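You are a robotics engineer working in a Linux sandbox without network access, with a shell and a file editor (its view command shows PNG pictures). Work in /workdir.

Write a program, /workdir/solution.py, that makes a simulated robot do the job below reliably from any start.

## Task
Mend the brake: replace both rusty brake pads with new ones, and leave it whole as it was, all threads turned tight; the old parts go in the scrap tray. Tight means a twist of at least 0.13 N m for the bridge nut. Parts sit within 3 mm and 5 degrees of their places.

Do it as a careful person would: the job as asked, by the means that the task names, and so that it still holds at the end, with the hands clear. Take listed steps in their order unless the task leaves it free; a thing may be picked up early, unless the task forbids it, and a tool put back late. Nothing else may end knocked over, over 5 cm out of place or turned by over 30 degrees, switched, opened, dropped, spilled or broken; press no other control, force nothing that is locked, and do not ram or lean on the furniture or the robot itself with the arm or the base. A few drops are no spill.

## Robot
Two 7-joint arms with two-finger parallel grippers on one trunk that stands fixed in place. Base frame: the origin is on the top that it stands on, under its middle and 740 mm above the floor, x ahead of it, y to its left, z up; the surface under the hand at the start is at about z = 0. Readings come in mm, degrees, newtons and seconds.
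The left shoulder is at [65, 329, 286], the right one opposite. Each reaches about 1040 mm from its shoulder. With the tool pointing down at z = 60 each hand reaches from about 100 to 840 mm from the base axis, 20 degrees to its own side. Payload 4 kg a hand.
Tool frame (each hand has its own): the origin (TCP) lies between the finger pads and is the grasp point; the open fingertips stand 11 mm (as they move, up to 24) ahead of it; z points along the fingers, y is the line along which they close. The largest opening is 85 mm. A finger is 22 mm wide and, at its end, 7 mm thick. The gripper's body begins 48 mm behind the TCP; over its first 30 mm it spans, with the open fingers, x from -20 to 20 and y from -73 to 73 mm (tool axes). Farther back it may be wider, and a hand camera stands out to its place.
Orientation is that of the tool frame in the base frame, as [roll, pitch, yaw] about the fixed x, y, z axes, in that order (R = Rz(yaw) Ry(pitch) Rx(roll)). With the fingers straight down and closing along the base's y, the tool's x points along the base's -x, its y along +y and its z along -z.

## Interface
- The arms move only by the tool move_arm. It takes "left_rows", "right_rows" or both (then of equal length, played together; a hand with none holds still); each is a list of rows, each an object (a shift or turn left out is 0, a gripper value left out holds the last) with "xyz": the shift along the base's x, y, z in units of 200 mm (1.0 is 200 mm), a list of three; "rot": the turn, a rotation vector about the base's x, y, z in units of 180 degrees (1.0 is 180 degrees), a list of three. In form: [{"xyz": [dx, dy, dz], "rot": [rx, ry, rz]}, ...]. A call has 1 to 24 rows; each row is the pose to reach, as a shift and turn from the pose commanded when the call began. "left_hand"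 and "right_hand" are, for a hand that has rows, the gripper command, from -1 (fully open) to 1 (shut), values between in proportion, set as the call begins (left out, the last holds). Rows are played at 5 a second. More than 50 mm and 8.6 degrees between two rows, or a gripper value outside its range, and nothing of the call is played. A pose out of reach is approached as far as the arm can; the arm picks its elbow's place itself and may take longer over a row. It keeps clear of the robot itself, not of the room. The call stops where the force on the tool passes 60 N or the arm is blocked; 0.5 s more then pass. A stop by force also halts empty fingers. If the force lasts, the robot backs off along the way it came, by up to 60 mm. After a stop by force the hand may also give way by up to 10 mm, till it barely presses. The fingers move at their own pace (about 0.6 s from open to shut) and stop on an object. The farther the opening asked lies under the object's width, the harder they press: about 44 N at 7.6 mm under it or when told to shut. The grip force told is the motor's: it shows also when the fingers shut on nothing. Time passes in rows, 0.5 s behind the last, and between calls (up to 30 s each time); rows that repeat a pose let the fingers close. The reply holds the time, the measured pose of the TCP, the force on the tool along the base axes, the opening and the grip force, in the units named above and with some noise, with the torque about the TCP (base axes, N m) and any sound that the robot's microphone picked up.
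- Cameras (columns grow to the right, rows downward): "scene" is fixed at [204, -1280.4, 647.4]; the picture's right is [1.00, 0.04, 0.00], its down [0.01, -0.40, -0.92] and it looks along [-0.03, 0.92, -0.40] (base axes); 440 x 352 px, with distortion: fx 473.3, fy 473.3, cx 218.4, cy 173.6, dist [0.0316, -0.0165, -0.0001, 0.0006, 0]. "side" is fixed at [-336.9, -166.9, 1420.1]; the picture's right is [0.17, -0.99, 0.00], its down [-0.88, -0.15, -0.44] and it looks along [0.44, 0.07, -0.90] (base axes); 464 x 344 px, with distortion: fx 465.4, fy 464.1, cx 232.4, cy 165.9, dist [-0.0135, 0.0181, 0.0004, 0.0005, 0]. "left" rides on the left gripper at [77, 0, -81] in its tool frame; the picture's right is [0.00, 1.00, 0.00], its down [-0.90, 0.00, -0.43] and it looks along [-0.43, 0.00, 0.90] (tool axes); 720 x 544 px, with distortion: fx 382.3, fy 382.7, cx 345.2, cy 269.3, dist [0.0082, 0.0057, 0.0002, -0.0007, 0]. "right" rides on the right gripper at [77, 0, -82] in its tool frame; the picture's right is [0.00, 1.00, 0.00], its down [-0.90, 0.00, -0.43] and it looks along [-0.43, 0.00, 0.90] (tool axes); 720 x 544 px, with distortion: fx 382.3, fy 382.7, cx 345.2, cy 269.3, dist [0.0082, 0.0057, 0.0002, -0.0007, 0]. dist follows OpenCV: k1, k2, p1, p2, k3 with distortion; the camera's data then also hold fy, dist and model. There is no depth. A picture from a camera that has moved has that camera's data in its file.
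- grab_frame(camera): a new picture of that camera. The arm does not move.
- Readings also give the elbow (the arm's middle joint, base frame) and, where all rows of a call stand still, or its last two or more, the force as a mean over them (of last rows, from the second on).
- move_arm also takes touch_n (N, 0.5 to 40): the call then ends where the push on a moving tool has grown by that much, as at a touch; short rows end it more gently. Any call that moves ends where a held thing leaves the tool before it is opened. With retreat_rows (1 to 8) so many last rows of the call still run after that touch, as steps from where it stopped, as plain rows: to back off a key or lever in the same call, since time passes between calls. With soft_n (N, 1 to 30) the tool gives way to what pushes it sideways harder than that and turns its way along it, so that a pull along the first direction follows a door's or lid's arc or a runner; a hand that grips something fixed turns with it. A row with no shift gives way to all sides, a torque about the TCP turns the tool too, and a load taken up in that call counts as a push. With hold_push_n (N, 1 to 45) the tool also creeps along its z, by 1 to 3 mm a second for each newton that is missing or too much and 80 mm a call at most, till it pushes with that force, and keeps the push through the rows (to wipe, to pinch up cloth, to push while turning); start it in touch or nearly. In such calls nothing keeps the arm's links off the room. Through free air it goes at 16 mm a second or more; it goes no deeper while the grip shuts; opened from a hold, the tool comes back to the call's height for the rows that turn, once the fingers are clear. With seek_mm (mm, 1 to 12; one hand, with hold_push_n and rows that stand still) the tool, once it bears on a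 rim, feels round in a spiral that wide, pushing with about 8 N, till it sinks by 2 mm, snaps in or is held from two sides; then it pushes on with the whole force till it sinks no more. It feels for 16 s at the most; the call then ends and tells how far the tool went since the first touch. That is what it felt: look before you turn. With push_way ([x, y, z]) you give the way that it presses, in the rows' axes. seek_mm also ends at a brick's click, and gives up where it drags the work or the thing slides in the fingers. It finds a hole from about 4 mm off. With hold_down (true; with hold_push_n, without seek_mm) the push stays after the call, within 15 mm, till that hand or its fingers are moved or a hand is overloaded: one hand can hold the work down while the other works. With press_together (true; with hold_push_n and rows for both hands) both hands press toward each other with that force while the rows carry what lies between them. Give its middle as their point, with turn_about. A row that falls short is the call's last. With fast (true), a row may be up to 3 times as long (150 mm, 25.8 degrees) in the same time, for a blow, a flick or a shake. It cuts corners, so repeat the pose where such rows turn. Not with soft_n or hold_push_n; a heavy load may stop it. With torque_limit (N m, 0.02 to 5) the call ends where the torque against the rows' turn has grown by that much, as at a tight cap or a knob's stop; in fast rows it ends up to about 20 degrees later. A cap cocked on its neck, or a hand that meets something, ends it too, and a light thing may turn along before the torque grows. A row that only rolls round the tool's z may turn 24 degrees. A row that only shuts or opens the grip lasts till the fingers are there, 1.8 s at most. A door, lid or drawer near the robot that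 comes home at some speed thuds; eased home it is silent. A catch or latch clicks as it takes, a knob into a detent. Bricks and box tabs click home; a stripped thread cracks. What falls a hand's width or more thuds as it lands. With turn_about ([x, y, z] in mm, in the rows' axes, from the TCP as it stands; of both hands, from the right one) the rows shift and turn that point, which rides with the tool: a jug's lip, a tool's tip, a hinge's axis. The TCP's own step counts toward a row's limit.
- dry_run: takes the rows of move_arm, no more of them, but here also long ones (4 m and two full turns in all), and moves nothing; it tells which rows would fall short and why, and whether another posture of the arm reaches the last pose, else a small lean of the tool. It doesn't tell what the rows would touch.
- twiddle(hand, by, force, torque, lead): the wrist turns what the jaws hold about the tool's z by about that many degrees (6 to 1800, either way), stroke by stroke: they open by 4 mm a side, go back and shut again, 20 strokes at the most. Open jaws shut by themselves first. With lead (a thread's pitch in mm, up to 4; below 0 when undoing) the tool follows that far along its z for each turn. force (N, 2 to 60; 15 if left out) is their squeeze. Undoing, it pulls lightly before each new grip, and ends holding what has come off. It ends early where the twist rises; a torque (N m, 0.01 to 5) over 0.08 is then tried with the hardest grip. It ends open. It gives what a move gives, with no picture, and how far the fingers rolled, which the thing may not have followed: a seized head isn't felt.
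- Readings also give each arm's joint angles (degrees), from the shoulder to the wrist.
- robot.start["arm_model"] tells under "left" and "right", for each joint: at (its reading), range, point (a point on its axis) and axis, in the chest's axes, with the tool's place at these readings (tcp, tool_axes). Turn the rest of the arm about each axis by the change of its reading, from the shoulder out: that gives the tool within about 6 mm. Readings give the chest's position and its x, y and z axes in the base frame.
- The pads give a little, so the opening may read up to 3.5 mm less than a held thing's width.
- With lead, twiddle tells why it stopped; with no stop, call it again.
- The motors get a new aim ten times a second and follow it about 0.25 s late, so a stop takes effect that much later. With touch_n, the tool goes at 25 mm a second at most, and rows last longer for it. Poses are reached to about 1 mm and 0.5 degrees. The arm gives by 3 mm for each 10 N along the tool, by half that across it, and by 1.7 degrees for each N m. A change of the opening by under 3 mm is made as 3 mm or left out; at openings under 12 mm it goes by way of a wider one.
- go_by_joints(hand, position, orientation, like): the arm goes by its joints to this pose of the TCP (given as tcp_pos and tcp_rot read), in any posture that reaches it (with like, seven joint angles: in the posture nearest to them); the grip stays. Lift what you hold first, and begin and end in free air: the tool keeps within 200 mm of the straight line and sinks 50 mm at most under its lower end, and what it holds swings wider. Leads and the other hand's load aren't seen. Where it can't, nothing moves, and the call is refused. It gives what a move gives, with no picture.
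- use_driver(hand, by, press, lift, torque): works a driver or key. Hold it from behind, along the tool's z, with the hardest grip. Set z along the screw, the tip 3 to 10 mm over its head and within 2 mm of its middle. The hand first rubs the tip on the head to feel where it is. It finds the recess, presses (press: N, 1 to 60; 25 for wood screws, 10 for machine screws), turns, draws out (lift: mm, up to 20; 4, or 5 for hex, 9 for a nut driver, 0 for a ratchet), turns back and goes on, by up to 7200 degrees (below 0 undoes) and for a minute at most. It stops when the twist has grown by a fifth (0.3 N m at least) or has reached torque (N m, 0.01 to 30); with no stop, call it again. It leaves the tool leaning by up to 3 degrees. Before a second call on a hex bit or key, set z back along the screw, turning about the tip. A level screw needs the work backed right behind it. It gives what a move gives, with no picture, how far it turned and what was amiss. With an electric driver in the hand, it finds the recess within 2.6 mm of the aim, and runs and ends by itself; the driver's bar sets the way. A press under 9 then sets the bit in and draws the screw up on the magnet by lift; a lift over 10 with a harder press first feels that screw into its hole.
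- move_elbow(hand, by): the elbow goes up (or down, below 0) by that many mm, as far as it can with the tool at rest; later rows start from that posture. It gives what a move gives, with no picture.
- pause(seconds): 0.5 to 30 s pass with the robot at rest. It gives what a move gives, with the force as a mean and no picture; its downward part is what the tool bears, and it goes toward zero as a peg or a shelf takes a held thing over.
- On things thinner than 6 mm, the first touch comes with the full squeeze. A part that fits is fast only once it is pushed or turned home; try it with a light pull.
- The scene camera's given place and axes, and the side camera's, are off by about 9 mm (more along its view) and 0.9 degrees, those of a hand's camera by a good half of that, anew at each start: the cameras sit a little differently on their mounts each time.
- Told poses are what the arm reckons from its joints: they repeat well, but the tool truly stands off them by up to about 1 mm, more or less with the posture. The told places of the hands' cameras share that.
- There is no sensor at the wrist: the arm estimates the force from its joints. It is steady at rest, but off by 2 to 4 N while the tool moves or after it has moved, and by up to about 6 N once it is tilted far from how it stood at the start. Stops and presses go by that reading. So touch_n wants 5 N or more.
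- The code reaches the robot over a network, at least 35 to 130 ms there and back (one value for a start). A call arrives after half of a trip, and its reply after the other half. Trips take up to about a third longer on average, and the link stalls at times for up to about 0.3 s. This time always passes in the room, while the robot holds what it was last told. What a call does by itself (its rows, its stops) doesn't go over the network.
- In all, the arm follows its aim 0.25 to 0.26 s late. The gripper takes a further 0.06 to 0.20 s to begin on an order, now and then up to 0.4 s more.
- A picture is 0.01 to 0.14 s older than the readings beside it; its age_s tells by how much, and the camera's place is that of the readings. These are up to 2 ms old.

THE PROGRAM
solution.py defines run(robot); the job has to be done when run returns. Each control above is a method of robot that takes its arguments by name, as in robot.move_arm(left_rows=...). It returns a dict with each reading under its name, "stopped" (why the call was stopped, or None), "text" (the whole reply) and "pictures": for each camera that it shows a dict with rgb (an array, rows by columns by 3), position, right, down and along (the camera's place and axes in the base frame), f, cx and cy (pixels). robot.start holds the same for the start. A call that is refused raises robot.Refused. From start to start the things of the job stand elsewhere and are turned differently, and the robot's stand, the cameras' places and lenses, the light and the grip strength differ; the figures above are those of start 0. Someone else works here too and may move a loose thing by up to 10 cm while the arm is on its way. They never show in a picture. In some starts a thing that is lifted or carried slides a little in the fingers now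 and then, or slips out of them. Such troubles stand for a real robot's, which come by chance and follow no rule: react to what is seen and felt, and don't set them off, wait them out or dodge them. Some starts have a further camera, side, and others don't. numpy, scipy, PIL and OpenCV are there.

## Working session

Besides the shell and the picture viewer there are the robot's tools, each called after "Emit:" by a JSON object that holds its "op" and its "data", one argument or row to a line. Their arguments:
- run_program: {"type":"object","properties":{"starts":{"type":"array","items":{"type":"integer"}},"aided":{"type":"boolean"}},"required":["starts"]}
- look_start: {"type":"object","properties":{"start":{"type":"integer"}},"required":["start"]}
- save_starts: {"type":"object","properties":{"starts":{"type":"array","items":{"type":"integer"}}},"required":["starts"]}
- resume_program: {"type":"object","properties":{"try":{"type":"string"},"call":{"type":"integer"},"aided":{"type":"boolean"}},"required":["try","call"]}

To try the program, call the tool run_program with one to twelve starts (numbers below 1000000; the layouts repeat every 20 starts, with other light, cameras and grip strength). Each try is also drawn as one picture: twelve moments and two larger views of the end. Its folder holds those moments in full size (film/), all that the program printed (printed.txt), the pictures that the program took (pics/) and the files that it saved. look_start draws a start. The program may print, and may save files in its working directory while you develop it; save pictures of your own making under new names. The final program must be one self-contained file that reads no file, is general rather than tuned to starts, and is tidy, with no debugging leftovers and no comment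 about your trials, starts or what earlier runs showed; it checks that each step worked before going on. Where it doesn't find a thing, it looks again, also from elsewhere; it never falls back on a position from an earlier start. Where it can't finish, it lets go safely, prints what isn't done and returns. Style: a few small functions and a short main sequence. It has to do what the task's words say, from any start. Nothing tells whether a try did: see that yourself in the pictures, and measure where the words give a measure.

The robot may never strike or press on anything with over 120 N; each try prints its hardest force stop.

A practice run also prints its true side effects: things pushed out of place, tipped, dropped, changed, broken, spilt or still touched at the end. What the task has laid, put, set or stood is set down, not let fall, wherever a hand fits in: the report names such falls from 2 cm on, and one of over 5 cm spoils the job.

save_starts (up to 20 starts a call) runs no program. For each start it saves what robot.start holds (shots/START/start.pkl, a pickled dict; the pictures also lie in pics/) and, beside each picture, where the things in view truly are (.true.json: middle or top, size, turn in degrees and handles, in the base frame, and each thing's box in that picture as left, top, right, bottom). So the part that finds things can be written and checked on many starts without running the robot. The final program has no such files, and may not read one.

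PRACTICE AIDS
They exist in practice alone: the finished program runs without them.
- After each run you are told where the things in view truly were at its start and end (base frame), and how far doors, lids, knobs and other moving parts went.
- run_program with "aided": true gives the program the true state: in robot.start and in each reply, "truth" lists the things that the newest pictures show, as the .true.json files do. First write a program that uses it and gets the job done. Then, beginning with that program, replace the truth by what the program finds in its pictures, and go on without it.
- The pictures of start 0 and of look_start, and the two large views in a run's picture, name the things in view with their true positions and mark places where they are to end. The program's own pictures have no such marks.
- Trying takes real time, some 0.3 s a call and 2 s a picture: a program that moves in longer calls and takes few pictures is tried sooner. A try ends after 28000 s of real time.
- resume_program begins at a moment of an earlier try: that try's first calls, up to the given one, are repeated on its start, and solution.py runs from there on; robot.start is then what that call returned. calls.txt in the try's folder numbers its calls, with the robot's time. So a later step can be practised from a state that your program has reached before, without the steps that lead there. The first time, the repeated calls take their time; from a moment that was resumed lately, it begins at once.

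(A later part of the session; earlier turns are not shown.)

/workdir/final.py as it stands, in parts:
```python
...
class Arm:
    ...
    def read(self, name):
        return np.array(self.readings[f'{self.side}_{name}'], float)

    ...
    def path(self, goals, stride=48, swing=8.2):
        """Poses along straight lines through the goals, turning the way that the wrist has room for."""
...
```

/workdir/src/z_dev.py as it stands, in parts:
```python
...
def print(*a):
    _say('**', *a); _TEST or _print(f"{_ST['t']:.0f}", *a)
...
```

Emit:
{"op": "run_program", "data": {
  "starts": [47,48,49,50,51,52,53,54,55,56,57,58],
  "aided": false
}}

```text
start 47: the program ran to its end; ended at 1114 s after 589 calls; force stops 0; side effects: none; picture: runs/028_start47/film.png
truly, at the start (base frame, mm): new brake pad middle [110.0, -171.0, 42.0], turned -103.0 degrees; new brake pad middle [164.0, -184.0, 42.0], turned -103.0 degrees; pad retainer clip middle [200.0, 50.0, 164.0], turned -90.0 degrees; black caliper bridge middle [200.0, 50.0, 162.0], turned -90.0 degrees; bridge nut middle [200.0, 97.0, 180.0], turned -90.0 degrees; bridge nut middle [200.0, 3.0, 180.0], turned -90.0 degrees; rusty brake pad middle [188.0, 50.0, 145.0], turned -90.0 degrees; rusty brake pad middle [212.0, 50.0, 145.0], turned 90.0 degrees; scrap top [210.0, 320.0, 4.0], turned -90.0 degrees; brake stand middle [205.0, 50.0, 90.0], turned -90.0 degrees; brake leaflet middle [434.0, -342.0, 133.0], turned -74.0 degrees
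truly, at the end (base frame, mm): new brake pad middle [188.0, 50.0, 145.0], turned -91.0 degrees; new brake pad middle [210.0, 51.0, 145.0], turned 89.0 degrees; pad retainer clip middle [200.0, 51.0, 164.0], turned -90.0 degrees; black caliper bridge middle [199.0, 51.0, 162.0], turned -90.0 degrees; bridge nut middle [199.0, 97.0, 180.0], turned 75.0 degrees; bridge nut middle [199.0, 3.0, 180.0], turned -177.0 degrees; rusty brake pad middle [232.0, 283.0, 38.0], turned -90.0 degrees; rusty brake pad middle [235.0, 353.0, 38.0], turned 90.0 degrees; scrap top [210.0, 320.0, 4.0], turned -90.0 degrees; brake stand middle [204.0, 50.0, 90.0], turned -90.0 degrees
the clip does not lie as it did
the bridge slipped out of the fingers
the brake is mended

start 48: the program ran to its end; ended at 900 s after 508 calls; force stops 0; side effects: none; picture: runs/028_start48/film.png
truly, at the start (base frame, mm): new brake pad middle [183.0, -148.0, 42.0], turned -60.0 degrees; new brake pad middle [231.0, -120.0, 42.0], turned -60.0 degrees; pad retainer clip middle [250.0, 100.0, 164.0], turned -90.0 degrees; black caliper bridge middle [250.0, 100.0, 162.0], turned -90.0 degrees; bridge nut middle [250.0, 147.0, 180.0], turned -90.0 degrees; bridge nut middle [250.0, 53.0, 180.0], turned -90.0 degrees; rusty brake pad middle [238.0, 100.0, 145.0], turned -90.0 degrees; rusty brake pad middle [262.0, 100.0, 145.0], turned 90.0 degrees; scrap top [260.0, 370.0, 4.0], turned -90.0 degrees; brake leaflet middle [524.0, -146.0, 133.0], turned -81.0 degrees; brake stand middle [255.0, 100.0, 90.0], turned -90.0 degrees; scrap tray middle [260.0, 370.0, 18.0], turned -90.0 degrees; black spin-on filter middle [600.0, 520.0, 41.0], turned -90.0 degrees; caliper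 paint can middle [580.0, 650.0, 63.0], turned -90.0 degrees
truly, at the end (base frame, mm): new brake pad middle [261.0, 101.0, 145.0], turned 90.0 degrees; new brake pad middle [237.0, 101.0, 145.0], turned -90.0 degrees; pad retainer clip middle [249.0, 100.0, 164.0], turned 89.0 degrees; black caliper bridge middle [249.0, 100.0, 162.0], turned -90.0 degrees; bridge nut middle [249.0, 147.0, 180.0], turned 93.0 degrees; bridge nut middle [248.0, 53.0, 180.0], turned -103.0 degrees; rusty brake pad middle [281.0, 406.0, 38.0], turned 90.0 degrees; rusty brake pad middle [284.0, 337.0, 38.0], turned 90.0 degrees; scrap top [260.0, 370.0, 4.0], turned -90.0 degrees; brake stand middle [254.0, 100.0, 90.0], turned -90.0 degrees
the brake is mended

start 49: the program ran to its end; ended at 1544 s after 956 calls; force stops 0; side effects: none; picture: runs/028_start49/film.png
truly, at the start (base frame, mm): new brake pad middle [432.0, -297.0, 42.0], turned -61.0 degrees; new brake pad middle [481.0, -270.0, 42.0], turned -61.0 degrees; pad retainer clip middle [318.0, -106.0, 164.0], turned -45.0 degrees; black caliper bridge middle [318.0, -106.0, 162.0], turned -45.0 degrees; bridge nut middle [285.0, -73.0, 180.0], turned -45.0 degrees; bridge nut middle [351.0, -139.0, 180.0], turned -45.0 degrees; rusty brake pad middle [310.0, -114.0, 145.0], turned -45.0 degrees; rusty brake pad middle [326.0, -98.0, 145.0], turned 135.0 degrees; scrap top [134.0, 92.0, 4.0], turned -45.0 degrees; brake stand middle [322.0, -102.0, 90.0], turned -45.0 degrees; slotted pad block middle [457.0, -283.0, 11.0], turned -61.0 degrees; brake leaflet middle [736.0, -229.0, 133.0], turned -49.0 degrees
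truly, at the end (base frame, mm): new brake pad middle [308.0, -109.0, 145.0], turned -43.0 degrees; new brake pad middle [324.0, -92.0, 145.0], turned 137.0 degrees; pad retainer clip middle [317.0, -101.0, 164.0], turned -43.0 degrees; black caliper bridge middle [317.0, -102.0, 162.0], turned -43.0 degrees; bridge nut middle [282.0, -68.0, 180.0], turned 130.0 degrees; bridge nut middle [351.0, -133.0, 180.0], turned 130.0 degrees; rusty brake pad middle [176.0, 81.0, 38.0], turned -45.0 degrees; rusty brake pad middle [126.0, 129.0, 38.0], turned 136.0 degrees; scrap top [134.0, 92.0, 4.0], turned -45.0 degrees
the bridge nut slipped out of the fingers
the bridge nut does not come free
the bridge nut does not come free
the bridge nut does not come free
the bridge nut does not come free
the brake is mended

start 50: the program ran to its end; ended at 1047 s after 546 calls; force stops 0; side effects: none; picture: runs/028_start50/film.png
truly, at the start (base frame, mm): new brake pad middle [201.0, -160.0, 42.0], turned -73.0 degrees; new brake pad middle [255.0, -144.0, 42.0], turned -73.0 degrees; pad retainer clip middle [350.0, 100.0, 164.0], turned -90.0 degrees; black caliper bridge middle [350.0, 100.0, 162.0], turned -90.0 degrees; bridge nut middle [350.0, 147.0, 180.0], turned -90.0 degrees; bridge nut middle [350.0, 53.0, 180.0], turned -90.0 degrees; rusty brake pad middle [338.0, 100.0, 145.0], turned -90.0 degrees; rusty brake pad middle [362.0, 100.0, 145.0], turned 90.0 degrees; scrap top [360.0, 370.0, 4.0], turned -90.0 degrees; brake stand middle [355.0, 100.0, 90.0], turned -90.0 degrees; brake leaflet middle [552.0, -243.0, 133.0], turned -88.0 degrees; slotted pad block middle [228.0, -152.0, 11.0], turned -73.0 degrees
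truly, at the end (base frame, mm): new brake pad middle [337.0, 102.0, 145.0], turned -90.0 degrees; new brake pad middle [361.0, 102.0, 145.0], turned 90.0 degrees; pad retainer clip middle [349.0, 102.0, 164.0], turned -90.0 degrees; black caliper bridge middle [349.0, 102.0, 162.0], turned -90.0 degrees; bridge nut middle [349.0, 150.0, 180.0], turned 101.0 degrees; bridge nut middle [349.0, 56.0, 180.0], turned -31.0 degrees; rusty brake pad middle [338.0, 404.0, 38.0], turned 90.0 degrees; rusty brake pad middle [338.0, 336.0, 38.0], turned 90.0 degrees; scrap top [360.0, 370.0, 4.0], turned -90.0 degrees; brake stand middle [354.0, 103.0, 90.0], turned -90.0 degrees
the new pad does not lie as it did
the brake is mended

start 51: the program ran to its end; ended at 1078 s after 573 calls; force stops 0; side effects: none; picture: runs/028_start51/film.png
truly, at the start (base frame, mm): new brake pad middle [248.0, -293.0, 42.0], turned -92.0 degrees; new brake pad middle [304.0, -295.0, 42.0], turned -92.0 degrees; pad retainer clip middle [200.0, -100.0, 164.0], turned -90.0 degrees; black caliper bridge middle [200.0, -100.0, 162.0], turned -90.0 degrees; bridge nut middle [200.0, -53.0, 180.0], turned -90.0 degrees; bridge nut middle [200.0, -147.0, 180.0], turned -90.0 degrees; rusty brake pad middle [188.0, -100.0, 145.0], turned -90.0 degrees; rusty brake pad middle [212.0, -100.0, 145.0], turned 90.0 degrees; scrap top [210.0, 170.0, 4.0], turned -90.0 degrees; brake leaflet middle [478.0, -418.0, 133.0], turned -89.0 degrees; slotted pad block middle [276.0, -294.0, 11.0], turned -92.0 degrees; brake stand middle [205.0, -100.0, 90.0], turned -90.0 degrees
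truly, at the end (base frame, mm): new brake pad middle [211.0, -97.0, 145.0], turned 90.0 degrees; new brake pad middle [188.0, -97.0, 145.0], turned -90.0 degrees; pad retainer clip middle [200.0, -98.0, 164.0], turned -90.0 degrees; black caliper bridge middle [199.0, -98.0, 162.0], turned -90.0 degrees; bridge nut middle [200.0, -50.0, 180.0], turned 120.0 degrees; bridge nut middle [199.0, -144.0, 180.0], turned 57.0 degrees; rusty brake pad middle [233.0, 132.0, 38.0], turned -90.0 degrees; rusty brake pad middle [232.0, 202.0, 38.0], turned 90.0 degrees; scrap top [210.0, 170.0, 4.0], turned -90.0 degrees
the brake is mended

start 52: the program ran to its end; ended at 934 s after 522 calls; force stops 0; side effects: none; picture: runs/028_start52/film.png
truly, at the start (base frame, mm): new brake pad middle [270.0, -241.0, 42.0], turned -104.0 degrees; new brake pad middle [325.0, -255.0, 42.0], turned -104.0 degrees; pad retainer clip middle [200.0, -50.0, 164.0], turned -90.0 degrees; black caliper bridge middle [200.0, -50.0, 162.0], turned -90.0 degrees; bridge nut middle [200.0, -3.0, 180.0], turned -90.0 degrees; bridge nut middle [200.0, -97.0, 180.0], turned -90.0 degrees; rusty brake pad middle [188.0, -50.0, 145.0], turned -90.0 degrees; rusty brake pad middle [212.0, -50.0, 145.0], turned 90.0 degrees; scrap top [210.0, 220.0, 4.0], turned -90.0 degrees; brake stand middle [205.0, -50.0, 90.0], turned -90.0 degrees; slotted pad block middle [298.0, -248.0, 11.0], turned -104.0 degrees; scrap tray middle [210.0, 220.0, 18.0], turned -90.0 degrees; brake leaflet middle [504.0, -451.0, 133.0], turned -90.0 degrees
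truly, at the end (base frame, mm): new brake pad middle [188.0, -49.0, 145.0], turned -90.0 degrees; new brake pad middle [211.0, -51.0, 145.0], turned 90.0 degrees; pad retainer clip middle [200.0, -51.0, 164.0], turned -90.0 degrees; black caliper bridge middle [200.0, -50.0, 162.0], turned -90.0 degrees; bridge nut middle [200.0, -3.0, 180.0], turned 126.0 degrees; bridge nut middle [200.0, -97.0, 180.0], turned 118.0 degrees; rusty brake pad middle [233.0, 181.0, 38.0], turned -90.0 degrees; rusty brake pad middle [233.0, 251.0, 38.0], turned 89.0 degrees; scrap top [210.0, 220.0, 4.0], turned -90.0 degrees
the brake is mended

start 53: the program ran to its end; ended at 1198 s after 706 calls; force stops 0; side effects: none; picture: runs/028_start53/film.png
truly, at the start (base frame, mm): new brake pad middle [180.0, -322.0, 42.0], turned -111.0 degrees; new brake pad middle [232.0, -343.0, 42.0], turned -111.0 degrees; pad retainer clip middle [150.0, -100.0, 164.0], turned -90.0 degrees; black caliper bridge middle [150.0, -100.0, 162.0], turned -90.0 degrees; bridge nut middle [150.0, -53.0, 180.0], turned -90.0 degrees; bridge nut middle [150.0, -147.0, 180.0], turned -90.0 degrees; rusty brake pad middle [138.0, -100.0, 145.0], turned -90.0 degrees; rusty brake pad middle [162.0, -100.0, 145.0], turned 90.0 degrees; scrap top [160.0, 170.0, 4.0], turned -90.0 degrees; brake leaflet middle [435.0, -503.0, 133.0], turned -85.0 degrees; brake stand middle [155.0, -100.0, 90.0], turned -90.0 degrees
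truly, at the end (base frame, mm): new brake pad middle [139.0, -99.0, 145.0], turned -91.0 degrees; new brake pad middle [162.0, -100.0, 145.0], turned 90.0 degrees; pad retainer clip middle [151.0, -100.0, 164.0], turned -90.0 degrees; black caliper bridge middle [150.0, -100.0, 162.0], turned -90.0 degrees; bridge nut middle [151.0, -52.0, 180.0], turned 113.0 degrees; bridge nut middle [150.0, -146.0, 180.0], turned 172.0 degrees; rusty brake pad middle [183.0, 134.0, 38.0], turned -90.0 degrees; rusty brake pad middle [186.0, 206.0, 38.0], turned 90.0 degrees; scrap top [160.0, 170.0, 4.0], turned -90.0 degrees
the new pad does not seem to sit in its seat
the bridge nut slipped out of the fingers
the bridge nut does not lie as it did
the brake is mended

start 54: the program ran to its end; ended at 979 s after 544 calls; force stops 0; side effects: none; picture: runs/028_start54/film.png
truly, at the start (base frame, mm): new brake pad middle [94.0, -185.0, 42.0], turned -52.0 degrees; new brake pad middle [138.0, -151.0, 42.0], turned -52.0 degrees; pad retainer clip middle [200.0, 50.0, 164.0], turned -90.0 degrees; black caliper bridge middle [200.0, 50.0, 162.0], turned -90.0 degrees; bridge nut middle [200.0, 97.0, 180.0], turned -90.0 degrees; bridge nut middle [200.0, 3.0, 180.0], turned -90.0 degrees; rusty brake pad middle [188.0, 50.0, 145.0], turned -90.0 degrees; rusty brake pad middle [212.0, 50.0, 145.0], turned 90.0 degrees; scrap top [210.0, 320.0, 4.0], turned -90.0 degrees; brake stand middle [205.0, 50.0, 90.0], turned -90.0 degrees; brake leaflet middle [489.0, -233.0, 133.0], turned -92.0 degrees; slotted pad block middle [116.0, -168.0, 11.0], turned -52.0 degrees; black spin-on filter middle [550.0, 470.0, 41.0], turned -90.0 degrees
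truly, at the end (base frame, mm): new brake pad middle [212.0, 51.0, 145.0], turned 90.0 degrees; new brake pad middle [189.0, 51.0, 145.0], turned -90.0 degrees; pad retainer clip middle [200.0, 50.0, 164.0], turned -90.0 degrees; black caliper bridge middle [200.0, 50.0, 162.0], turned -90.0 degrees; bridge nut middle [200.0, 97.0, 180.0], turned -163.0 degrees; bridge nut middle [200.0, 3.0, 180.0], turned 170.0 degrees; rusty brake pad middle [235.0, 282.0, 38.0], turned 90.0 degrees; rusty brake pad middle [238.0, 355.0, 38.0], turned 90.0 degrees; scrap top [210.0, 320.0, 4.0], turned -90.0 degrees; brake stand middle [205.0, 50.0, 90.0], turned -90.0 degrees
the new pad does not lie as it did
the new pad does not lie as it did
the bridge does not lie as it did
the brake is mended

start 55: the program ran to its end; ended at 1004 s after 536 calls; force stops 0; side effects: none; picture: runs/028_start55/film.png
truly, at the start (base frame, mm): new brake pad middle [155.0, -284.0, 42.0], turned -88.0 degrees; new brake pad middle [210.0, -282.0, 42.0], turned -88.0 degrees; pad retainer clip middle [200.0, -50.0, 164.0], turned -90.0 degrees; black caliper bridge middle [200.0, -50.0, 162.0], turned -90.0 degrees; bridge nut middle [200.0, -3.0, 180.0], turned -90.0 degrees; bridge nut middle [200.0, -97.0, 180.0], turned -90.0 degrees; rusty brake pad middle [188.0, -50.0, 145.0], turned -90.0 degrees; rusty brake pad middle [212.0, -50.0, 145.0], turned 90.0 degrees; scrap top [210.0, 220.0, 4.0], turned -90.0 degrees; brake leaflet middle [442.0, -341.0, 133.0], turned -87.0 degrees; brake stand middle [205.0, -50.0, 90.0], turned -90.0 degrees; scrap tray middle [210.0, 220.0, 18.0], turned -90.0 degrees; slotted pad block middle [182.0, -283.0,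 11.0], turned -88.0 degrees
truly, at the end (base frame, mm): new brake pad middle [188.0, -50.0, 145.0], turned -90.0 degrees; new brake pad middle [211.0, -48.0, 145.0], turned 90.0 degrees; pad retainer clip middle [200.0, -50.0, 164.0], turned -89.0 degrees; black caliper bridge middle [201.0, -49.0, 162.0], turned -89.0 degrees; bridge nut middle [200.0, -2.0, 180.0], turned 65.0 degrees; bridge nut middle [200.0, -96.0, 180.0], turned 119.0 degrees; rusty brake pad middle [232.0, 183.0, 38.0], turned -90.0 degrees; rusty brake pad middle [233.0, 252.0, 38.0], turned 89.0 degrees; scrap top [210.0, 220.0, 4.0], turned -90.0 degrees
the fingers did not shut squarely on the bridge nut
the brake is mended

start 56: the program ran to its end; ended at 1009 s after 560 calls; force stops 0; side effects: none; picture: runs/028_start56/film.png
truly, at the start (base frame, mm): new brake pad middle [261.0, -297.0, 42.0], turned -105.0 degrees; new brake pad middle [316.0, -311.0, 42.0], turned -105.0 degrees; pad retainer clip middle [200.0, -50.0, 164.0], turned -90.0 degrees; black caliper bridge middle [200.0, -50.0, 162.0], turned -90.0 degrees; bridge nut middle [200.0, -3.0, 180.0], turned -90.0 degrees; bridge nut middle [200.0, -97.0, 180.0], turned -90.0 degrees; rusty brake pad middle [188.0, -50.0, 145.0], turned -90.0 degrees; rusty brake pad middle [212.0, -50.0, 145.0], turned 90.0 degrees; scrap top [210.0, 220.0, 4.0], turned -90.0 degrees; brake leaflet middle [480.0, -409.0, 133.0], turned -92.0 degrees; brake stand middle [205.0, -50.0, 90.0], turned -90.0 degrees; slotted pad block middle [289.0, -304.0, 11.0], turned -105.0 degrees; scrap tray middle [210.0, 220.0, 18.0], turned -90.0 degrees
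truly, at the end (base frame, mm): new brake pad middle [190.0, -48.0, 145.0], turned -91.0 degrees; new brake pad middle [214.0, -48.0, 145.0], turned 90.0 degrees; pad retainer clip middle [202.0, -49.0, 164.0], turned -91.0 degrees; black caliper bridge middle [203.0, -48.0, 162.0], turned -90.0 degrees; bridge nut middle [203.0, -1.0, 180.0], turned -174.0 degrees; bridge nut middle [202.0, -95.0, 180.0], turned -178.0 degrees; rusty brake pad middle [232.0, 183.0, 38.0], turned -90.0 degrees; rusty brake pad middle [233.0, 252.0, 38.0], turned 89.0 degrees; scrap top [210.0, 220.0, 4.0], turned -90.0 degrees
the clip does not lie as it did
the brake is mended

start 57: the program ran to its end; ended at 1142 s after 632 calls; force stops 0; side effects: none; picture: runs/028_start57/film.png
truly, at the start (base frame, mm): new brake pad middle [240.0, -332.0, 42.0], turned -90.0 degrees; new brake pad middle [296.0, -333.0, 42.0], turned -90.0 degrees; pad retainer clip middle [200.0, -50.0, 164.0], turned -90.0 degrees; black caliper bridge middle [200.0, -50.0, 162.0], turned -90.0 degrees; bridge nut middle [200.0, -3.0, 180.0], turned -90.0 degrees; bridge nut middle [200.0, -97.0, 180.0], turned -90.0 degrees; rusty brake pad middle [188.0, -50.0, 145.0], turned -90.0 degrees; rusty brake pad middle [212.0, -50.0, 145.0], turned 90.0 degrees; scrap top [210.0, 220.0, 4.0], turned -90.0 degrees; brake leaflet middle [511.0, -357.0, 133.0], turned -89.0 degrees; slotted pad block middle [268.0, -332.0, 11.0], turned -90.0 degrees; brake stand middle [205.0, -50.0, 90.0], turned -90.0 degrees
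truly, at the end (base frame, mm): new brake pad middle [213.0, -50.0, 145.0], turned 90.0 degrees; new brake pad middle [190.0, -50.0, 145.0], turned -90.0 degrees; pad retainer clip middle [201.0, -51.0, 164.0], turned -90.0 degrees; black caliper bridge middle [201.0, -51.0, 162.0], turned -89.0 degrees; bridge nut middle [201.0, -3.0, 180.0], turned -178.0 degrees; bridge nut middle [201.0, -97.0, 180.0], turned -58.0 degrees; rusty brake pad middle [233.0, 183.0, 38.0], turned -91.0 degrees; rusty brake pad middle [233.0, 252.0, 38.0], turned 90.0 degrees; scrap top [210.0, 220.0, 4.0], turned -90.0 degrees
the new pad does not go into its seat
the new pad does not lie as it did
the brake is mended

start 58: the program ran to its end; ended at 990 s after 527 calls; force stops 0; side effects: none; picture: runs/028_start58/film.png
truly, at the start (base frame, mm): new brake pad middle [107.0, -132.0, 42.0], turned -118.0 degrees; new brake pad middle [156.0, -158.0, 42.0], turned -118.0 degrees; pad retainer clip middle [200.0, 50.0, 164.0], turned -90.0 degrees; black caliper bridge middle [200.0, 50.0, 162.0], turned -90.0 degrees; bridge nut middle [200.0, 97.0, 180.0], turned -90.0 degrees; bridge nut middle [200.0, 3.0, 180.0], turned -90.0 degrees; rusty brake pad middle [188.0, 50.0, 145.0], turned -90.0 degrees; rusty brake pad middle [212.0, 50.0, 145.0], turned 90.0 degrees; scrap top [210.0, 320.0, 4.0], turned -90.0 degrees; brake stand middle [205.0, 50.0, 90.0], turned -90.0 degrees; brake leaflet middle [484.0, -292.0, 133.0], turned -90.0 degrees
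truly, at the end (base frame, mm): new brake pad middle [187.0, 52.0, 145.0], turned -90.0 degrees; new brake pad middle [211.0, 52.0, 145.0], turned 90.0 degrees; pad retainer clip middle [198.0, 51.0, 164.0], turned -90.0 degrees; black caliper bridge middle [198.0, 51.0, 162.0], turned -90.0 degrees; bridge nut middle [199.0, 98.0, 180.0], turned 73.0 degrees; bridge nut middle [199.0, 4.0, 180.0], turned -174.0 degrees; rusty brake pad middle [233.0, 283.0, 38.0], turned -91.0 degrees; rusty brake pad middle [231.0, 356.0, 38.0], turned 90.0 degrees; scrap top [210.0, 320.0, 4.0], turned -90.0 degrees; brake stand middle [204.0, 51.0, 90.0], turned -90.0 degrees
the brake is mended
```

```bash
cd /workdir; ls runs/028_start49 | head -20; ls runs/028_start49/pics | wc -l; head -c 1500 runs/028_start49/calls.txt; cat tq.py
```

```text
calls.txt
film
film.png
pics
printed.txt
solution.py
378
1 0.9 s move_arm
2 8.1 s go_by_joints
3 14.2 s move_arm
4 15.7 s move_arm
5 23.5 s go_by_joints
6 25.1 s move_arm
7 25.2 s grab_frame
8 28.8 s move_arm
9 28.9 s grab_frame
10 30.9 s move_arm
11 31.0 s grab_frame
12 33.9 s move_arm
13 34.0 s grab_frame
14 36.9 s move_arm
15 37.1 s grab_frame
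16 38.5 s move_arm
17 42.8 s go_by_joints
18 42.9 s dry_run
19 46.3 s move_arm
20 46.4 s grab_frame
21 47.1 s dry_run
22 47.2 s dry_run
23 47.4 s dry_run
24 47.5 s dry_run
25 52.3 s go_by_joints
26 52.4 s dry_run
27 55.4 s move_arm
28 55.5 s grab_frame
29 55.6 s dry_run
30 55.7 s dry_run
31 57.0 s move_arm
32 57.1 s grab_frame
33 60.0 s move_arm
34 65.9 s go_by_joints
35 66.0 s dry_run
36 69.5 s move_arm
37 69.6 s grab_frame
38 70.1 s dry_run
39 70.2 s dry_run
40 70.3 s dry_run
41 75.2 s go_by_joints
42 75.3 s dry_run
43 78.5 s move_arm
44 78.7 s grab_frame
45 78.8 s dry_run
46 84.4 s move_arm
47 85.2 s move_arm
48 85.3 s grab_frame
49 90.4 s dry_run
50 93.3 s move_arm
51 93.4 s grab_frame
52 93.7 s dry_run
53 95.3 s move_arm
54 95.4 s grab_frame
55 95.6 s dry_run
56 98.0 s move_arm
57 98.1 s grab_frame
58 98.3 s dry_run
59 101.9 s move_arm
60 102.0 s grab_frame
61 102.7 s dry_run
62 105.8 s move_arm
63 105.9 s grab_frame
64 106.2 s dry_run
65 108.5 s move_arm
66 108.7 s grab_frame
67 111.6 s go_by_joints
68 111.7 s dry_run
69 113.1 s move_arm
70 113.2 s grab_frame
71 113.6 s dry_run
72 115.0 s move_arm
73 115.3 s grab_frame
74 115.4 s dry_run
75 116.8 s move_arm
76 116.9 s grab_frame
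77 1import pickle,sys,numpy as np
for run in sys.argv[1:]:
    L=pickle.load(open(f'runs/{run}/log.pkl','rb')); E=[e for e in L['events'] if 'left_tcp_pos' in e['r']]; print('==',run)
    for i,e in enumerate(E):
        if 'torque' not in (e['r']['stopped'] or ''): continue
        r=e['r']; idle=E[i+2]['r']['left_wrist_torque'][2]
        line=f"#{e['n']} z{r['left_tcp_pos'][2]:.1f} T{r['left_wrist_torque'][2]} idle {idle} grip {E[i+3]['r']['left_wrist_torque'][2]-idle:.2f}:"
        for f in E[i+4:i+10]:
            rows=f['kw'].get('left_rows')
            if not rows or abs(rows[1]['rot'][2]*180+3)>.1: break
            line+=f" {f['r']['left_wrist_torque'][2]-idle:.2f}(w{f['r']['left_gripper_width']})"
        print(line)
```

View /workdir/runs/028_start49/film.png

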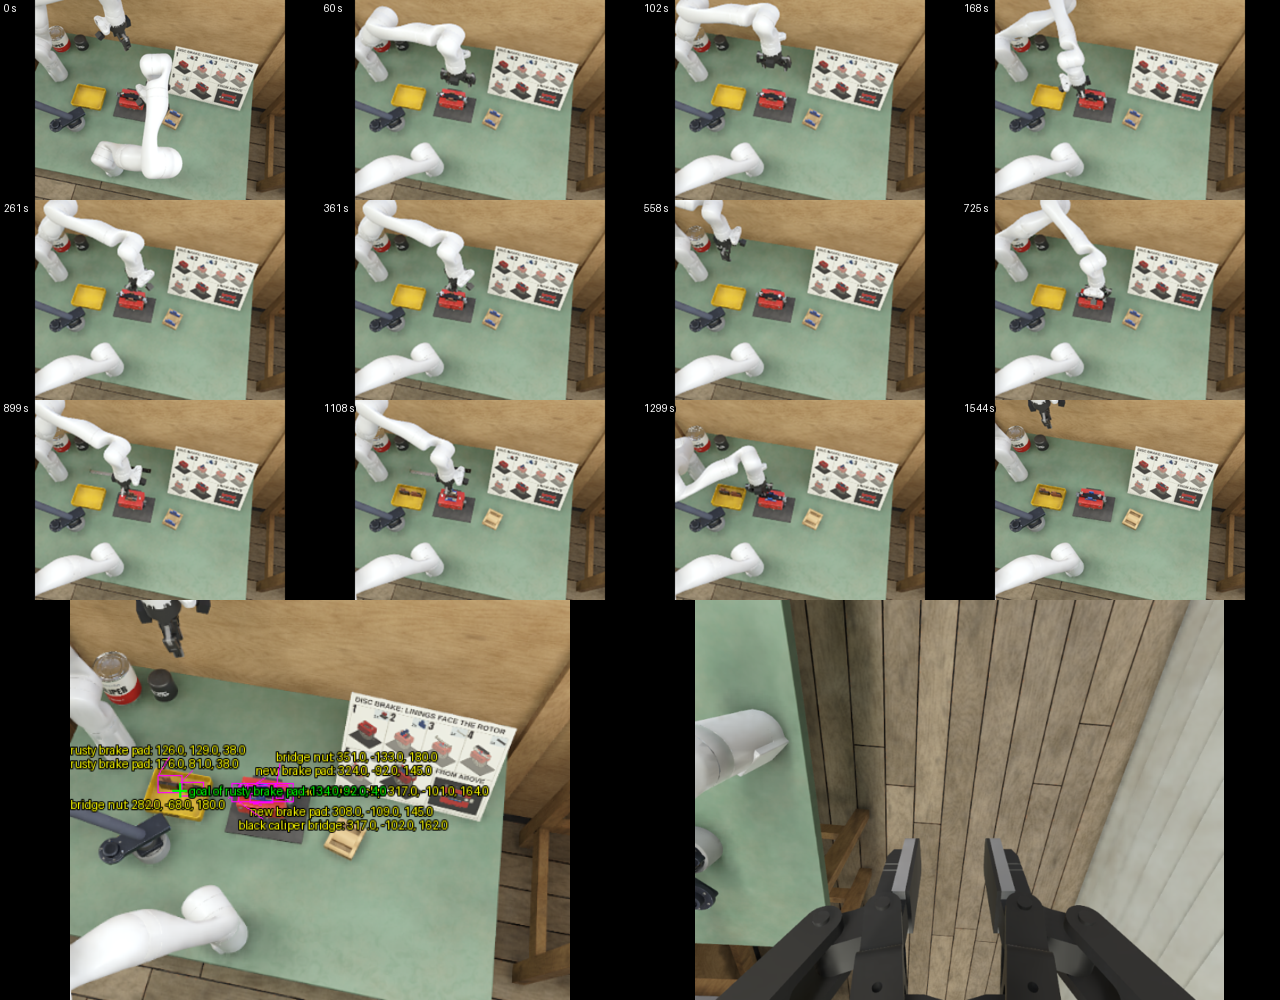

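```bash
cd /workdir; ls runs/028_start49/pics | head -6; cat runs/028_start49/printed.txt; python3 - <<'E'
import json,glob,os,numpy as np
calls=[l.split() for l in open('runs/028_start49/calls.txt')]
gr=[(int(c[0]),float(c[1])) for c in calls if c[3]=='grab_frame']
fs=sorted(glob.glob('runs/028_start49/pics/*.json'))
print(len(gr),len(fs)); 
print(open(fs[10]).read()[:600])
for f in fs[4:110]:
    j=json.load(open(f)); print(os.path.basename(f), np.round(j['position']), end=' | ')
print(gr[:100])
E
```

```text
000_left.json
000_left.png
000_right.json
000_right.png
000_scene.json
000_scene.png
the bridge nut slipped out of the fingers
the bridge nut does not come free
the bridge nut does not come free
the bridge nut does not come free
the bridge nut does not come free
the brake is mended
185 189
{"position": [501.9, -134.8, 371.1], "right": [0.7163, -0.6977, -0.0069], "down": [-0.6284, -0.6494, 0.4284], "along": [-0.3035, -0.3025, -0.9036], "f": 382.3, "cx": 345.2, "cy": 269.3, "fy": 382.7, "dist": [0.0082, 0.0057, 0.0002, -0.0007, 0], "model": "radial", "age_s": 0.1}
010_left.json [366.  19. 531.] | 013_left.json [352. -63. 462.] | 015_left.json [351. -67. 350.] | 018_left.json [ 351. -139.  352.] | 020_left.json [ 278. -140.  350.] | 026_left.json [ 369. -187.  481.] | 035_left.json [ 502. -135.  371.] | 039_left.json [ 412. -131.  372.] | 046_left.json [ 368. -187.  481.] | 054_left.json [506. -46. 373.] | 059_left.json [ 330. -228.  372.] | 063_left.json [307.  17. 481.] | 066_left.json [ 374. -160.  481.] | 070_left.json [527.  -3. 482.] | 074_left.json [424. -42. 481.] | 077_left.json [348. 174. 481.] | 081_left.json [ 211. -184.  482.] | 085_left.json [308.  15. 480.] | 089_left.json [228.  73. 372.] | 092_left.json [156.  -1. 372.] | 098_left.json [392.  30. 501.]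 | 100_left.json [210. -94. 388.] | 104_left.json [212. -92. 317.] | 155_left.json [ 340. -125.  482.] | 158_left.json [ 441. -155.  371.] | 162_left.json [ 370. -229.  372.] | 165_left.json [392.  30. 502.] | 170_left.json [ 368. -213.  387.] | 173_left.json [ 373. -212.  317.] | 190_left.json [ 404. -192.  481.] | 193_left.json [ 437. -237.  370.] | 197_left.json [ 365. -308.  373.] | 200_left.json [ 435. -236.  372.] | 203_left.json [ 365. -308.  370.] | 208_left.json [ 53. 122. 372.] | 214_left.json [ 57. -51. 372.] | 218_left.json [ 369. -186.  481.] | 222_left.json [550. -86. 372.] | 225_left.json [ 482. -156.  371.] | 228_left.json [ 433. -237.  370.] | 231_left.json [ 362. -309.  371.] | 234_left.json [309.  17. 481.] | 238_left.json [350. 308. 371.] | 241_left.json [316. 109. 372.] | 244_left.json [350. 306. 372.] | 247_left.json [315. 110. 371.] | 250_left.json [426. -86. 371.] | 253_left.json [ 357. -156.  372.] | 257_left.json [ 374. -160.  482.] | 260_left.json [ 440. -158.  372.] | 263_left.json [ 370. -228.  372.] | 266_left.json [393.  32. 501.] | 271_left.json [ 370. -212.  387.] | 274_left.json [ 373. -212.  316.] | 291_left.json [ 404. -192.  480.] | 296_left.json [ 55. 122. 372.] | 302_left.json [ 59. -53. 371.] | 305_left.json [352. -70. 371.] | 308_left.json [ 280. -142.  371.] | 312_left.json [ 433. -235.  372.] | 315_left.json [ 364. -307.  372.] | 318_left.json [ 369. -186.  482.] | 321_left.json [ 440. -157.  370.] | 324_left.json [ 371. -229.  372.] | 327_left.json [392.  32. 501.] | 332_left.json [ 372. -210.  386.] | 335_left.json [ 371. -209.  316.] | 352_left.json [ 405. -189.  483.] | 355_left.json [ 434. -236.  370.] | 358_left.json [ 364. -306.  370.] | 361_left.json [351. -70. 372.] | 364_left.json [ 281. -143.  370.] | 367_left.json [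 368. -186.  481.] | 371_left.json [ 441. -156.  371.] | 374_left.json [ 369. -228.  371.] | 377_left.json [393.  33. 502.] | 381_left.json [ 372. -210.  387.] | 384_left.json [ 373. -210.  316.] | 401_left.json [ 404. -188.  480.] | 404_left.json [350. -70. 373.] | 407_left.json [ 280. -141.  372.] | 411_left.json [ 439. -154.  372.] | 414_left.json [ 372. -224.  371.] | 417_left.json [ 368. -186.  481.] | 421_left.json [549. -88. 372.] | 424_left.json [ 480. -157.  370.] | 427_left.json [371. -88. 372.] | 430_left.json [ 300. -161.  371.] | 433_left.json [308.  18. 481.] | 436_left.json [350. 307. 371.] | 440_left.json [315. 106. 372.] | 443_left.json [ 73.  23. 372.] | 452_left.json [-34. -45. 371.] | 455_left.json [ 72.  25. 372.] | 463_left.json [-37. -43. 372.] | 466_left.json [ 374. -159.  482.] | 469_left.json [527.  -2. 482.] | 472_left.json [351. 306. 371.] | 476_left.json [315. 109. 371.] | 479_left.json [479. -88. 371.] | 482_left.json [ 407. -158.  373.] | 485_left.json [422. -43. 482.] | 488_left.json [ 423. -138.  371.] | 491_left.json [ 352. -210.  371.] | 494_left.json [614. -21. 373.] | 498_left.json [ 437. -202.  371.] | [(7, 25.2), (9, 28.9), (11, 31.0), (13, 34.0), (15, 37.1), (20, 46.4), (28, 55.5), (32, 57.1), (37, 69.6), (44, 78.7), (48, 85.3), (51, 93.4), (54, 95.4), (57, 98.1), (60, 102.0), (63, 105.9), (66, 108.7), (70, 113.2), (73, 115.3), (76, 116.9), (81, 122.2), (83, 126.1), (86, 130.9), (127, 244.2), (130, 247.0), (133, 248.5), (136, 253.4), (140, 261.1), (143, 265.6), (159, 286.3), (162, 288.8), (165, 291.0), (168, 294.7), (171, 296.1), (176, 300.5), (182, 303.9), (185, 308.2), (189, 312.3), (192, 314.5), (195, 317.7), (198, 319.3), (201, 323.3), (204, 326.6), (207, 329.2), (210, 333.0), (213, 335.6), (216, 338.7), (219, 340.1), (222, 344.6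), (225, 347.8), (228, 349.2), (231, 353.1), (235, 361.3), (238, 365.9), (254, 385.7), (259, 391.3), (265, 394.7), (268, 398.4), (271, 399.9), (274, 404.3), (277, 405.9), (280, 409.8), (283, 415.9), (286, 418.1), (289, 423.1), (293, 430.2), (296, 435.6), (312, 456.0), (315, 459.6), (318, 461.1), (321, 464.6), (324, 466.9), (327, 472.7), (330, 478.9), (333, 480.3), (336, 484.6), (340, 492.5), (343, 497.8), (359, 517.4), (362, 522.0), (365, 523.6), (368, 528.5), (371, 530.8), (374, 536.1), (378, 541.6), (381, 543.9), (384, 547.0), (387, 548.5), (390, 552.5), (393, 555.9), (396, 557.8), (399, 561.3), (408, 565.0), (411, 569.0), (419, 572.6), (422, 576.6), (425, 581.0), (428, 586.7), (431, 588.8), (434, 592.2)]
```

```bash
cd /workdir; python3 - <<'E'
from PIL import Image, ImageDraw
ids=[100,104,155,158,162,165,170,173,190,193,197,228]
W,H=480,363
im=Image.new('RGB',(W*4,H*3))
for k,i in enumerate(ids):
    p=Image.open(f'runs/028_start49/pics/{i:03d}_left.png').resize((W,H)); ImageDraw.Draw(p).text((4,4),str(i),fill='yellow'); im.paste(p,(k%4*W,k//4*H))
im.save('v/o.png')
E
sed -n 86,160p runs/028_start49/calls.txt | tr '\n' ';'
```

```text
86 130.9 s grab_frame;87 132.5 s move_arm;88 133.8 s move_arm;89 135.4 s move_arm;90 136.2 s move_arm;91 137.3 s move_arm;92 141.3 s move_arm;93 148.0 s move_arm;94 149.2 s move_arm;95 152.8 s move_arm;96 158.0 s move_arm;97 159.1 s move_arm;98 162.6 s move_arm;99 167.7 s move_arm;100 168.9 s move_arm;101 173.3 s move_arm;102 178.7 s move_arm;103 180.9 s move_arm;104 184.5 s move_arm;105 189.1 s move_arm;106 190.3 s move_arm;107 193.9 s move_arm;108 199.1 s move_arm;109 200.3 s move_arm;110 204.0 s move_arm;111 209.7 s move_arm;112 211.0 s move_arm;113 215.5 s move_arm;114 220.8 s move_arm;115 222.8 s move_arm;116 226.4 s move_arm;117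 227.6 s move_arm;118 228.8 s move_arm;119 230.9 s move_arm;120 232.2 s move_arm;121 234.7 s move_arm;122 235.9 s move_arm;123 240.7 s go_by_joints;124 241.5 s go_by_joints;125 241.6 s dry_run;126 244.2 s move_arm;127 244.2 s grab_frame;128 245.5 s dry_run;129 246.9 s move_arm;130 247.0 s grab_frame;131 247.2 s dry_run;132 248.4 s move_arm;133 248.5 s grab_frame;134 250.6 s dry_run;135 253.3 s move_arm;136 253.4 s grab_frame;137 257.7 s go_by_joints;138 257.8 s dry_run;139 261.0 s move_arm;140 261.1 s grab_frame;141 262.1 s move_arm;142 265.5 s move_arm;143 265.6 s grab_frame;144 266.8 s move_arm;145 268.0 s move_arm;146 269.6 s move_arm;147 270.4 s move_arm;148 271.6 s move_arm;149 273.1 s move_arm;150 274.3 s move_arm;151 276.1 s move_arm;152 277.1 s move_arm;153 279.1 s move_arm;154 280.3 s move_arm;155 283.0 s go_by_joints;156 283.9 s go_by_joints;157 284.0 s dry_run;158 286.2 s move_arm;159 286.3 s grab_frame;160 287.4 s dry_run;
```

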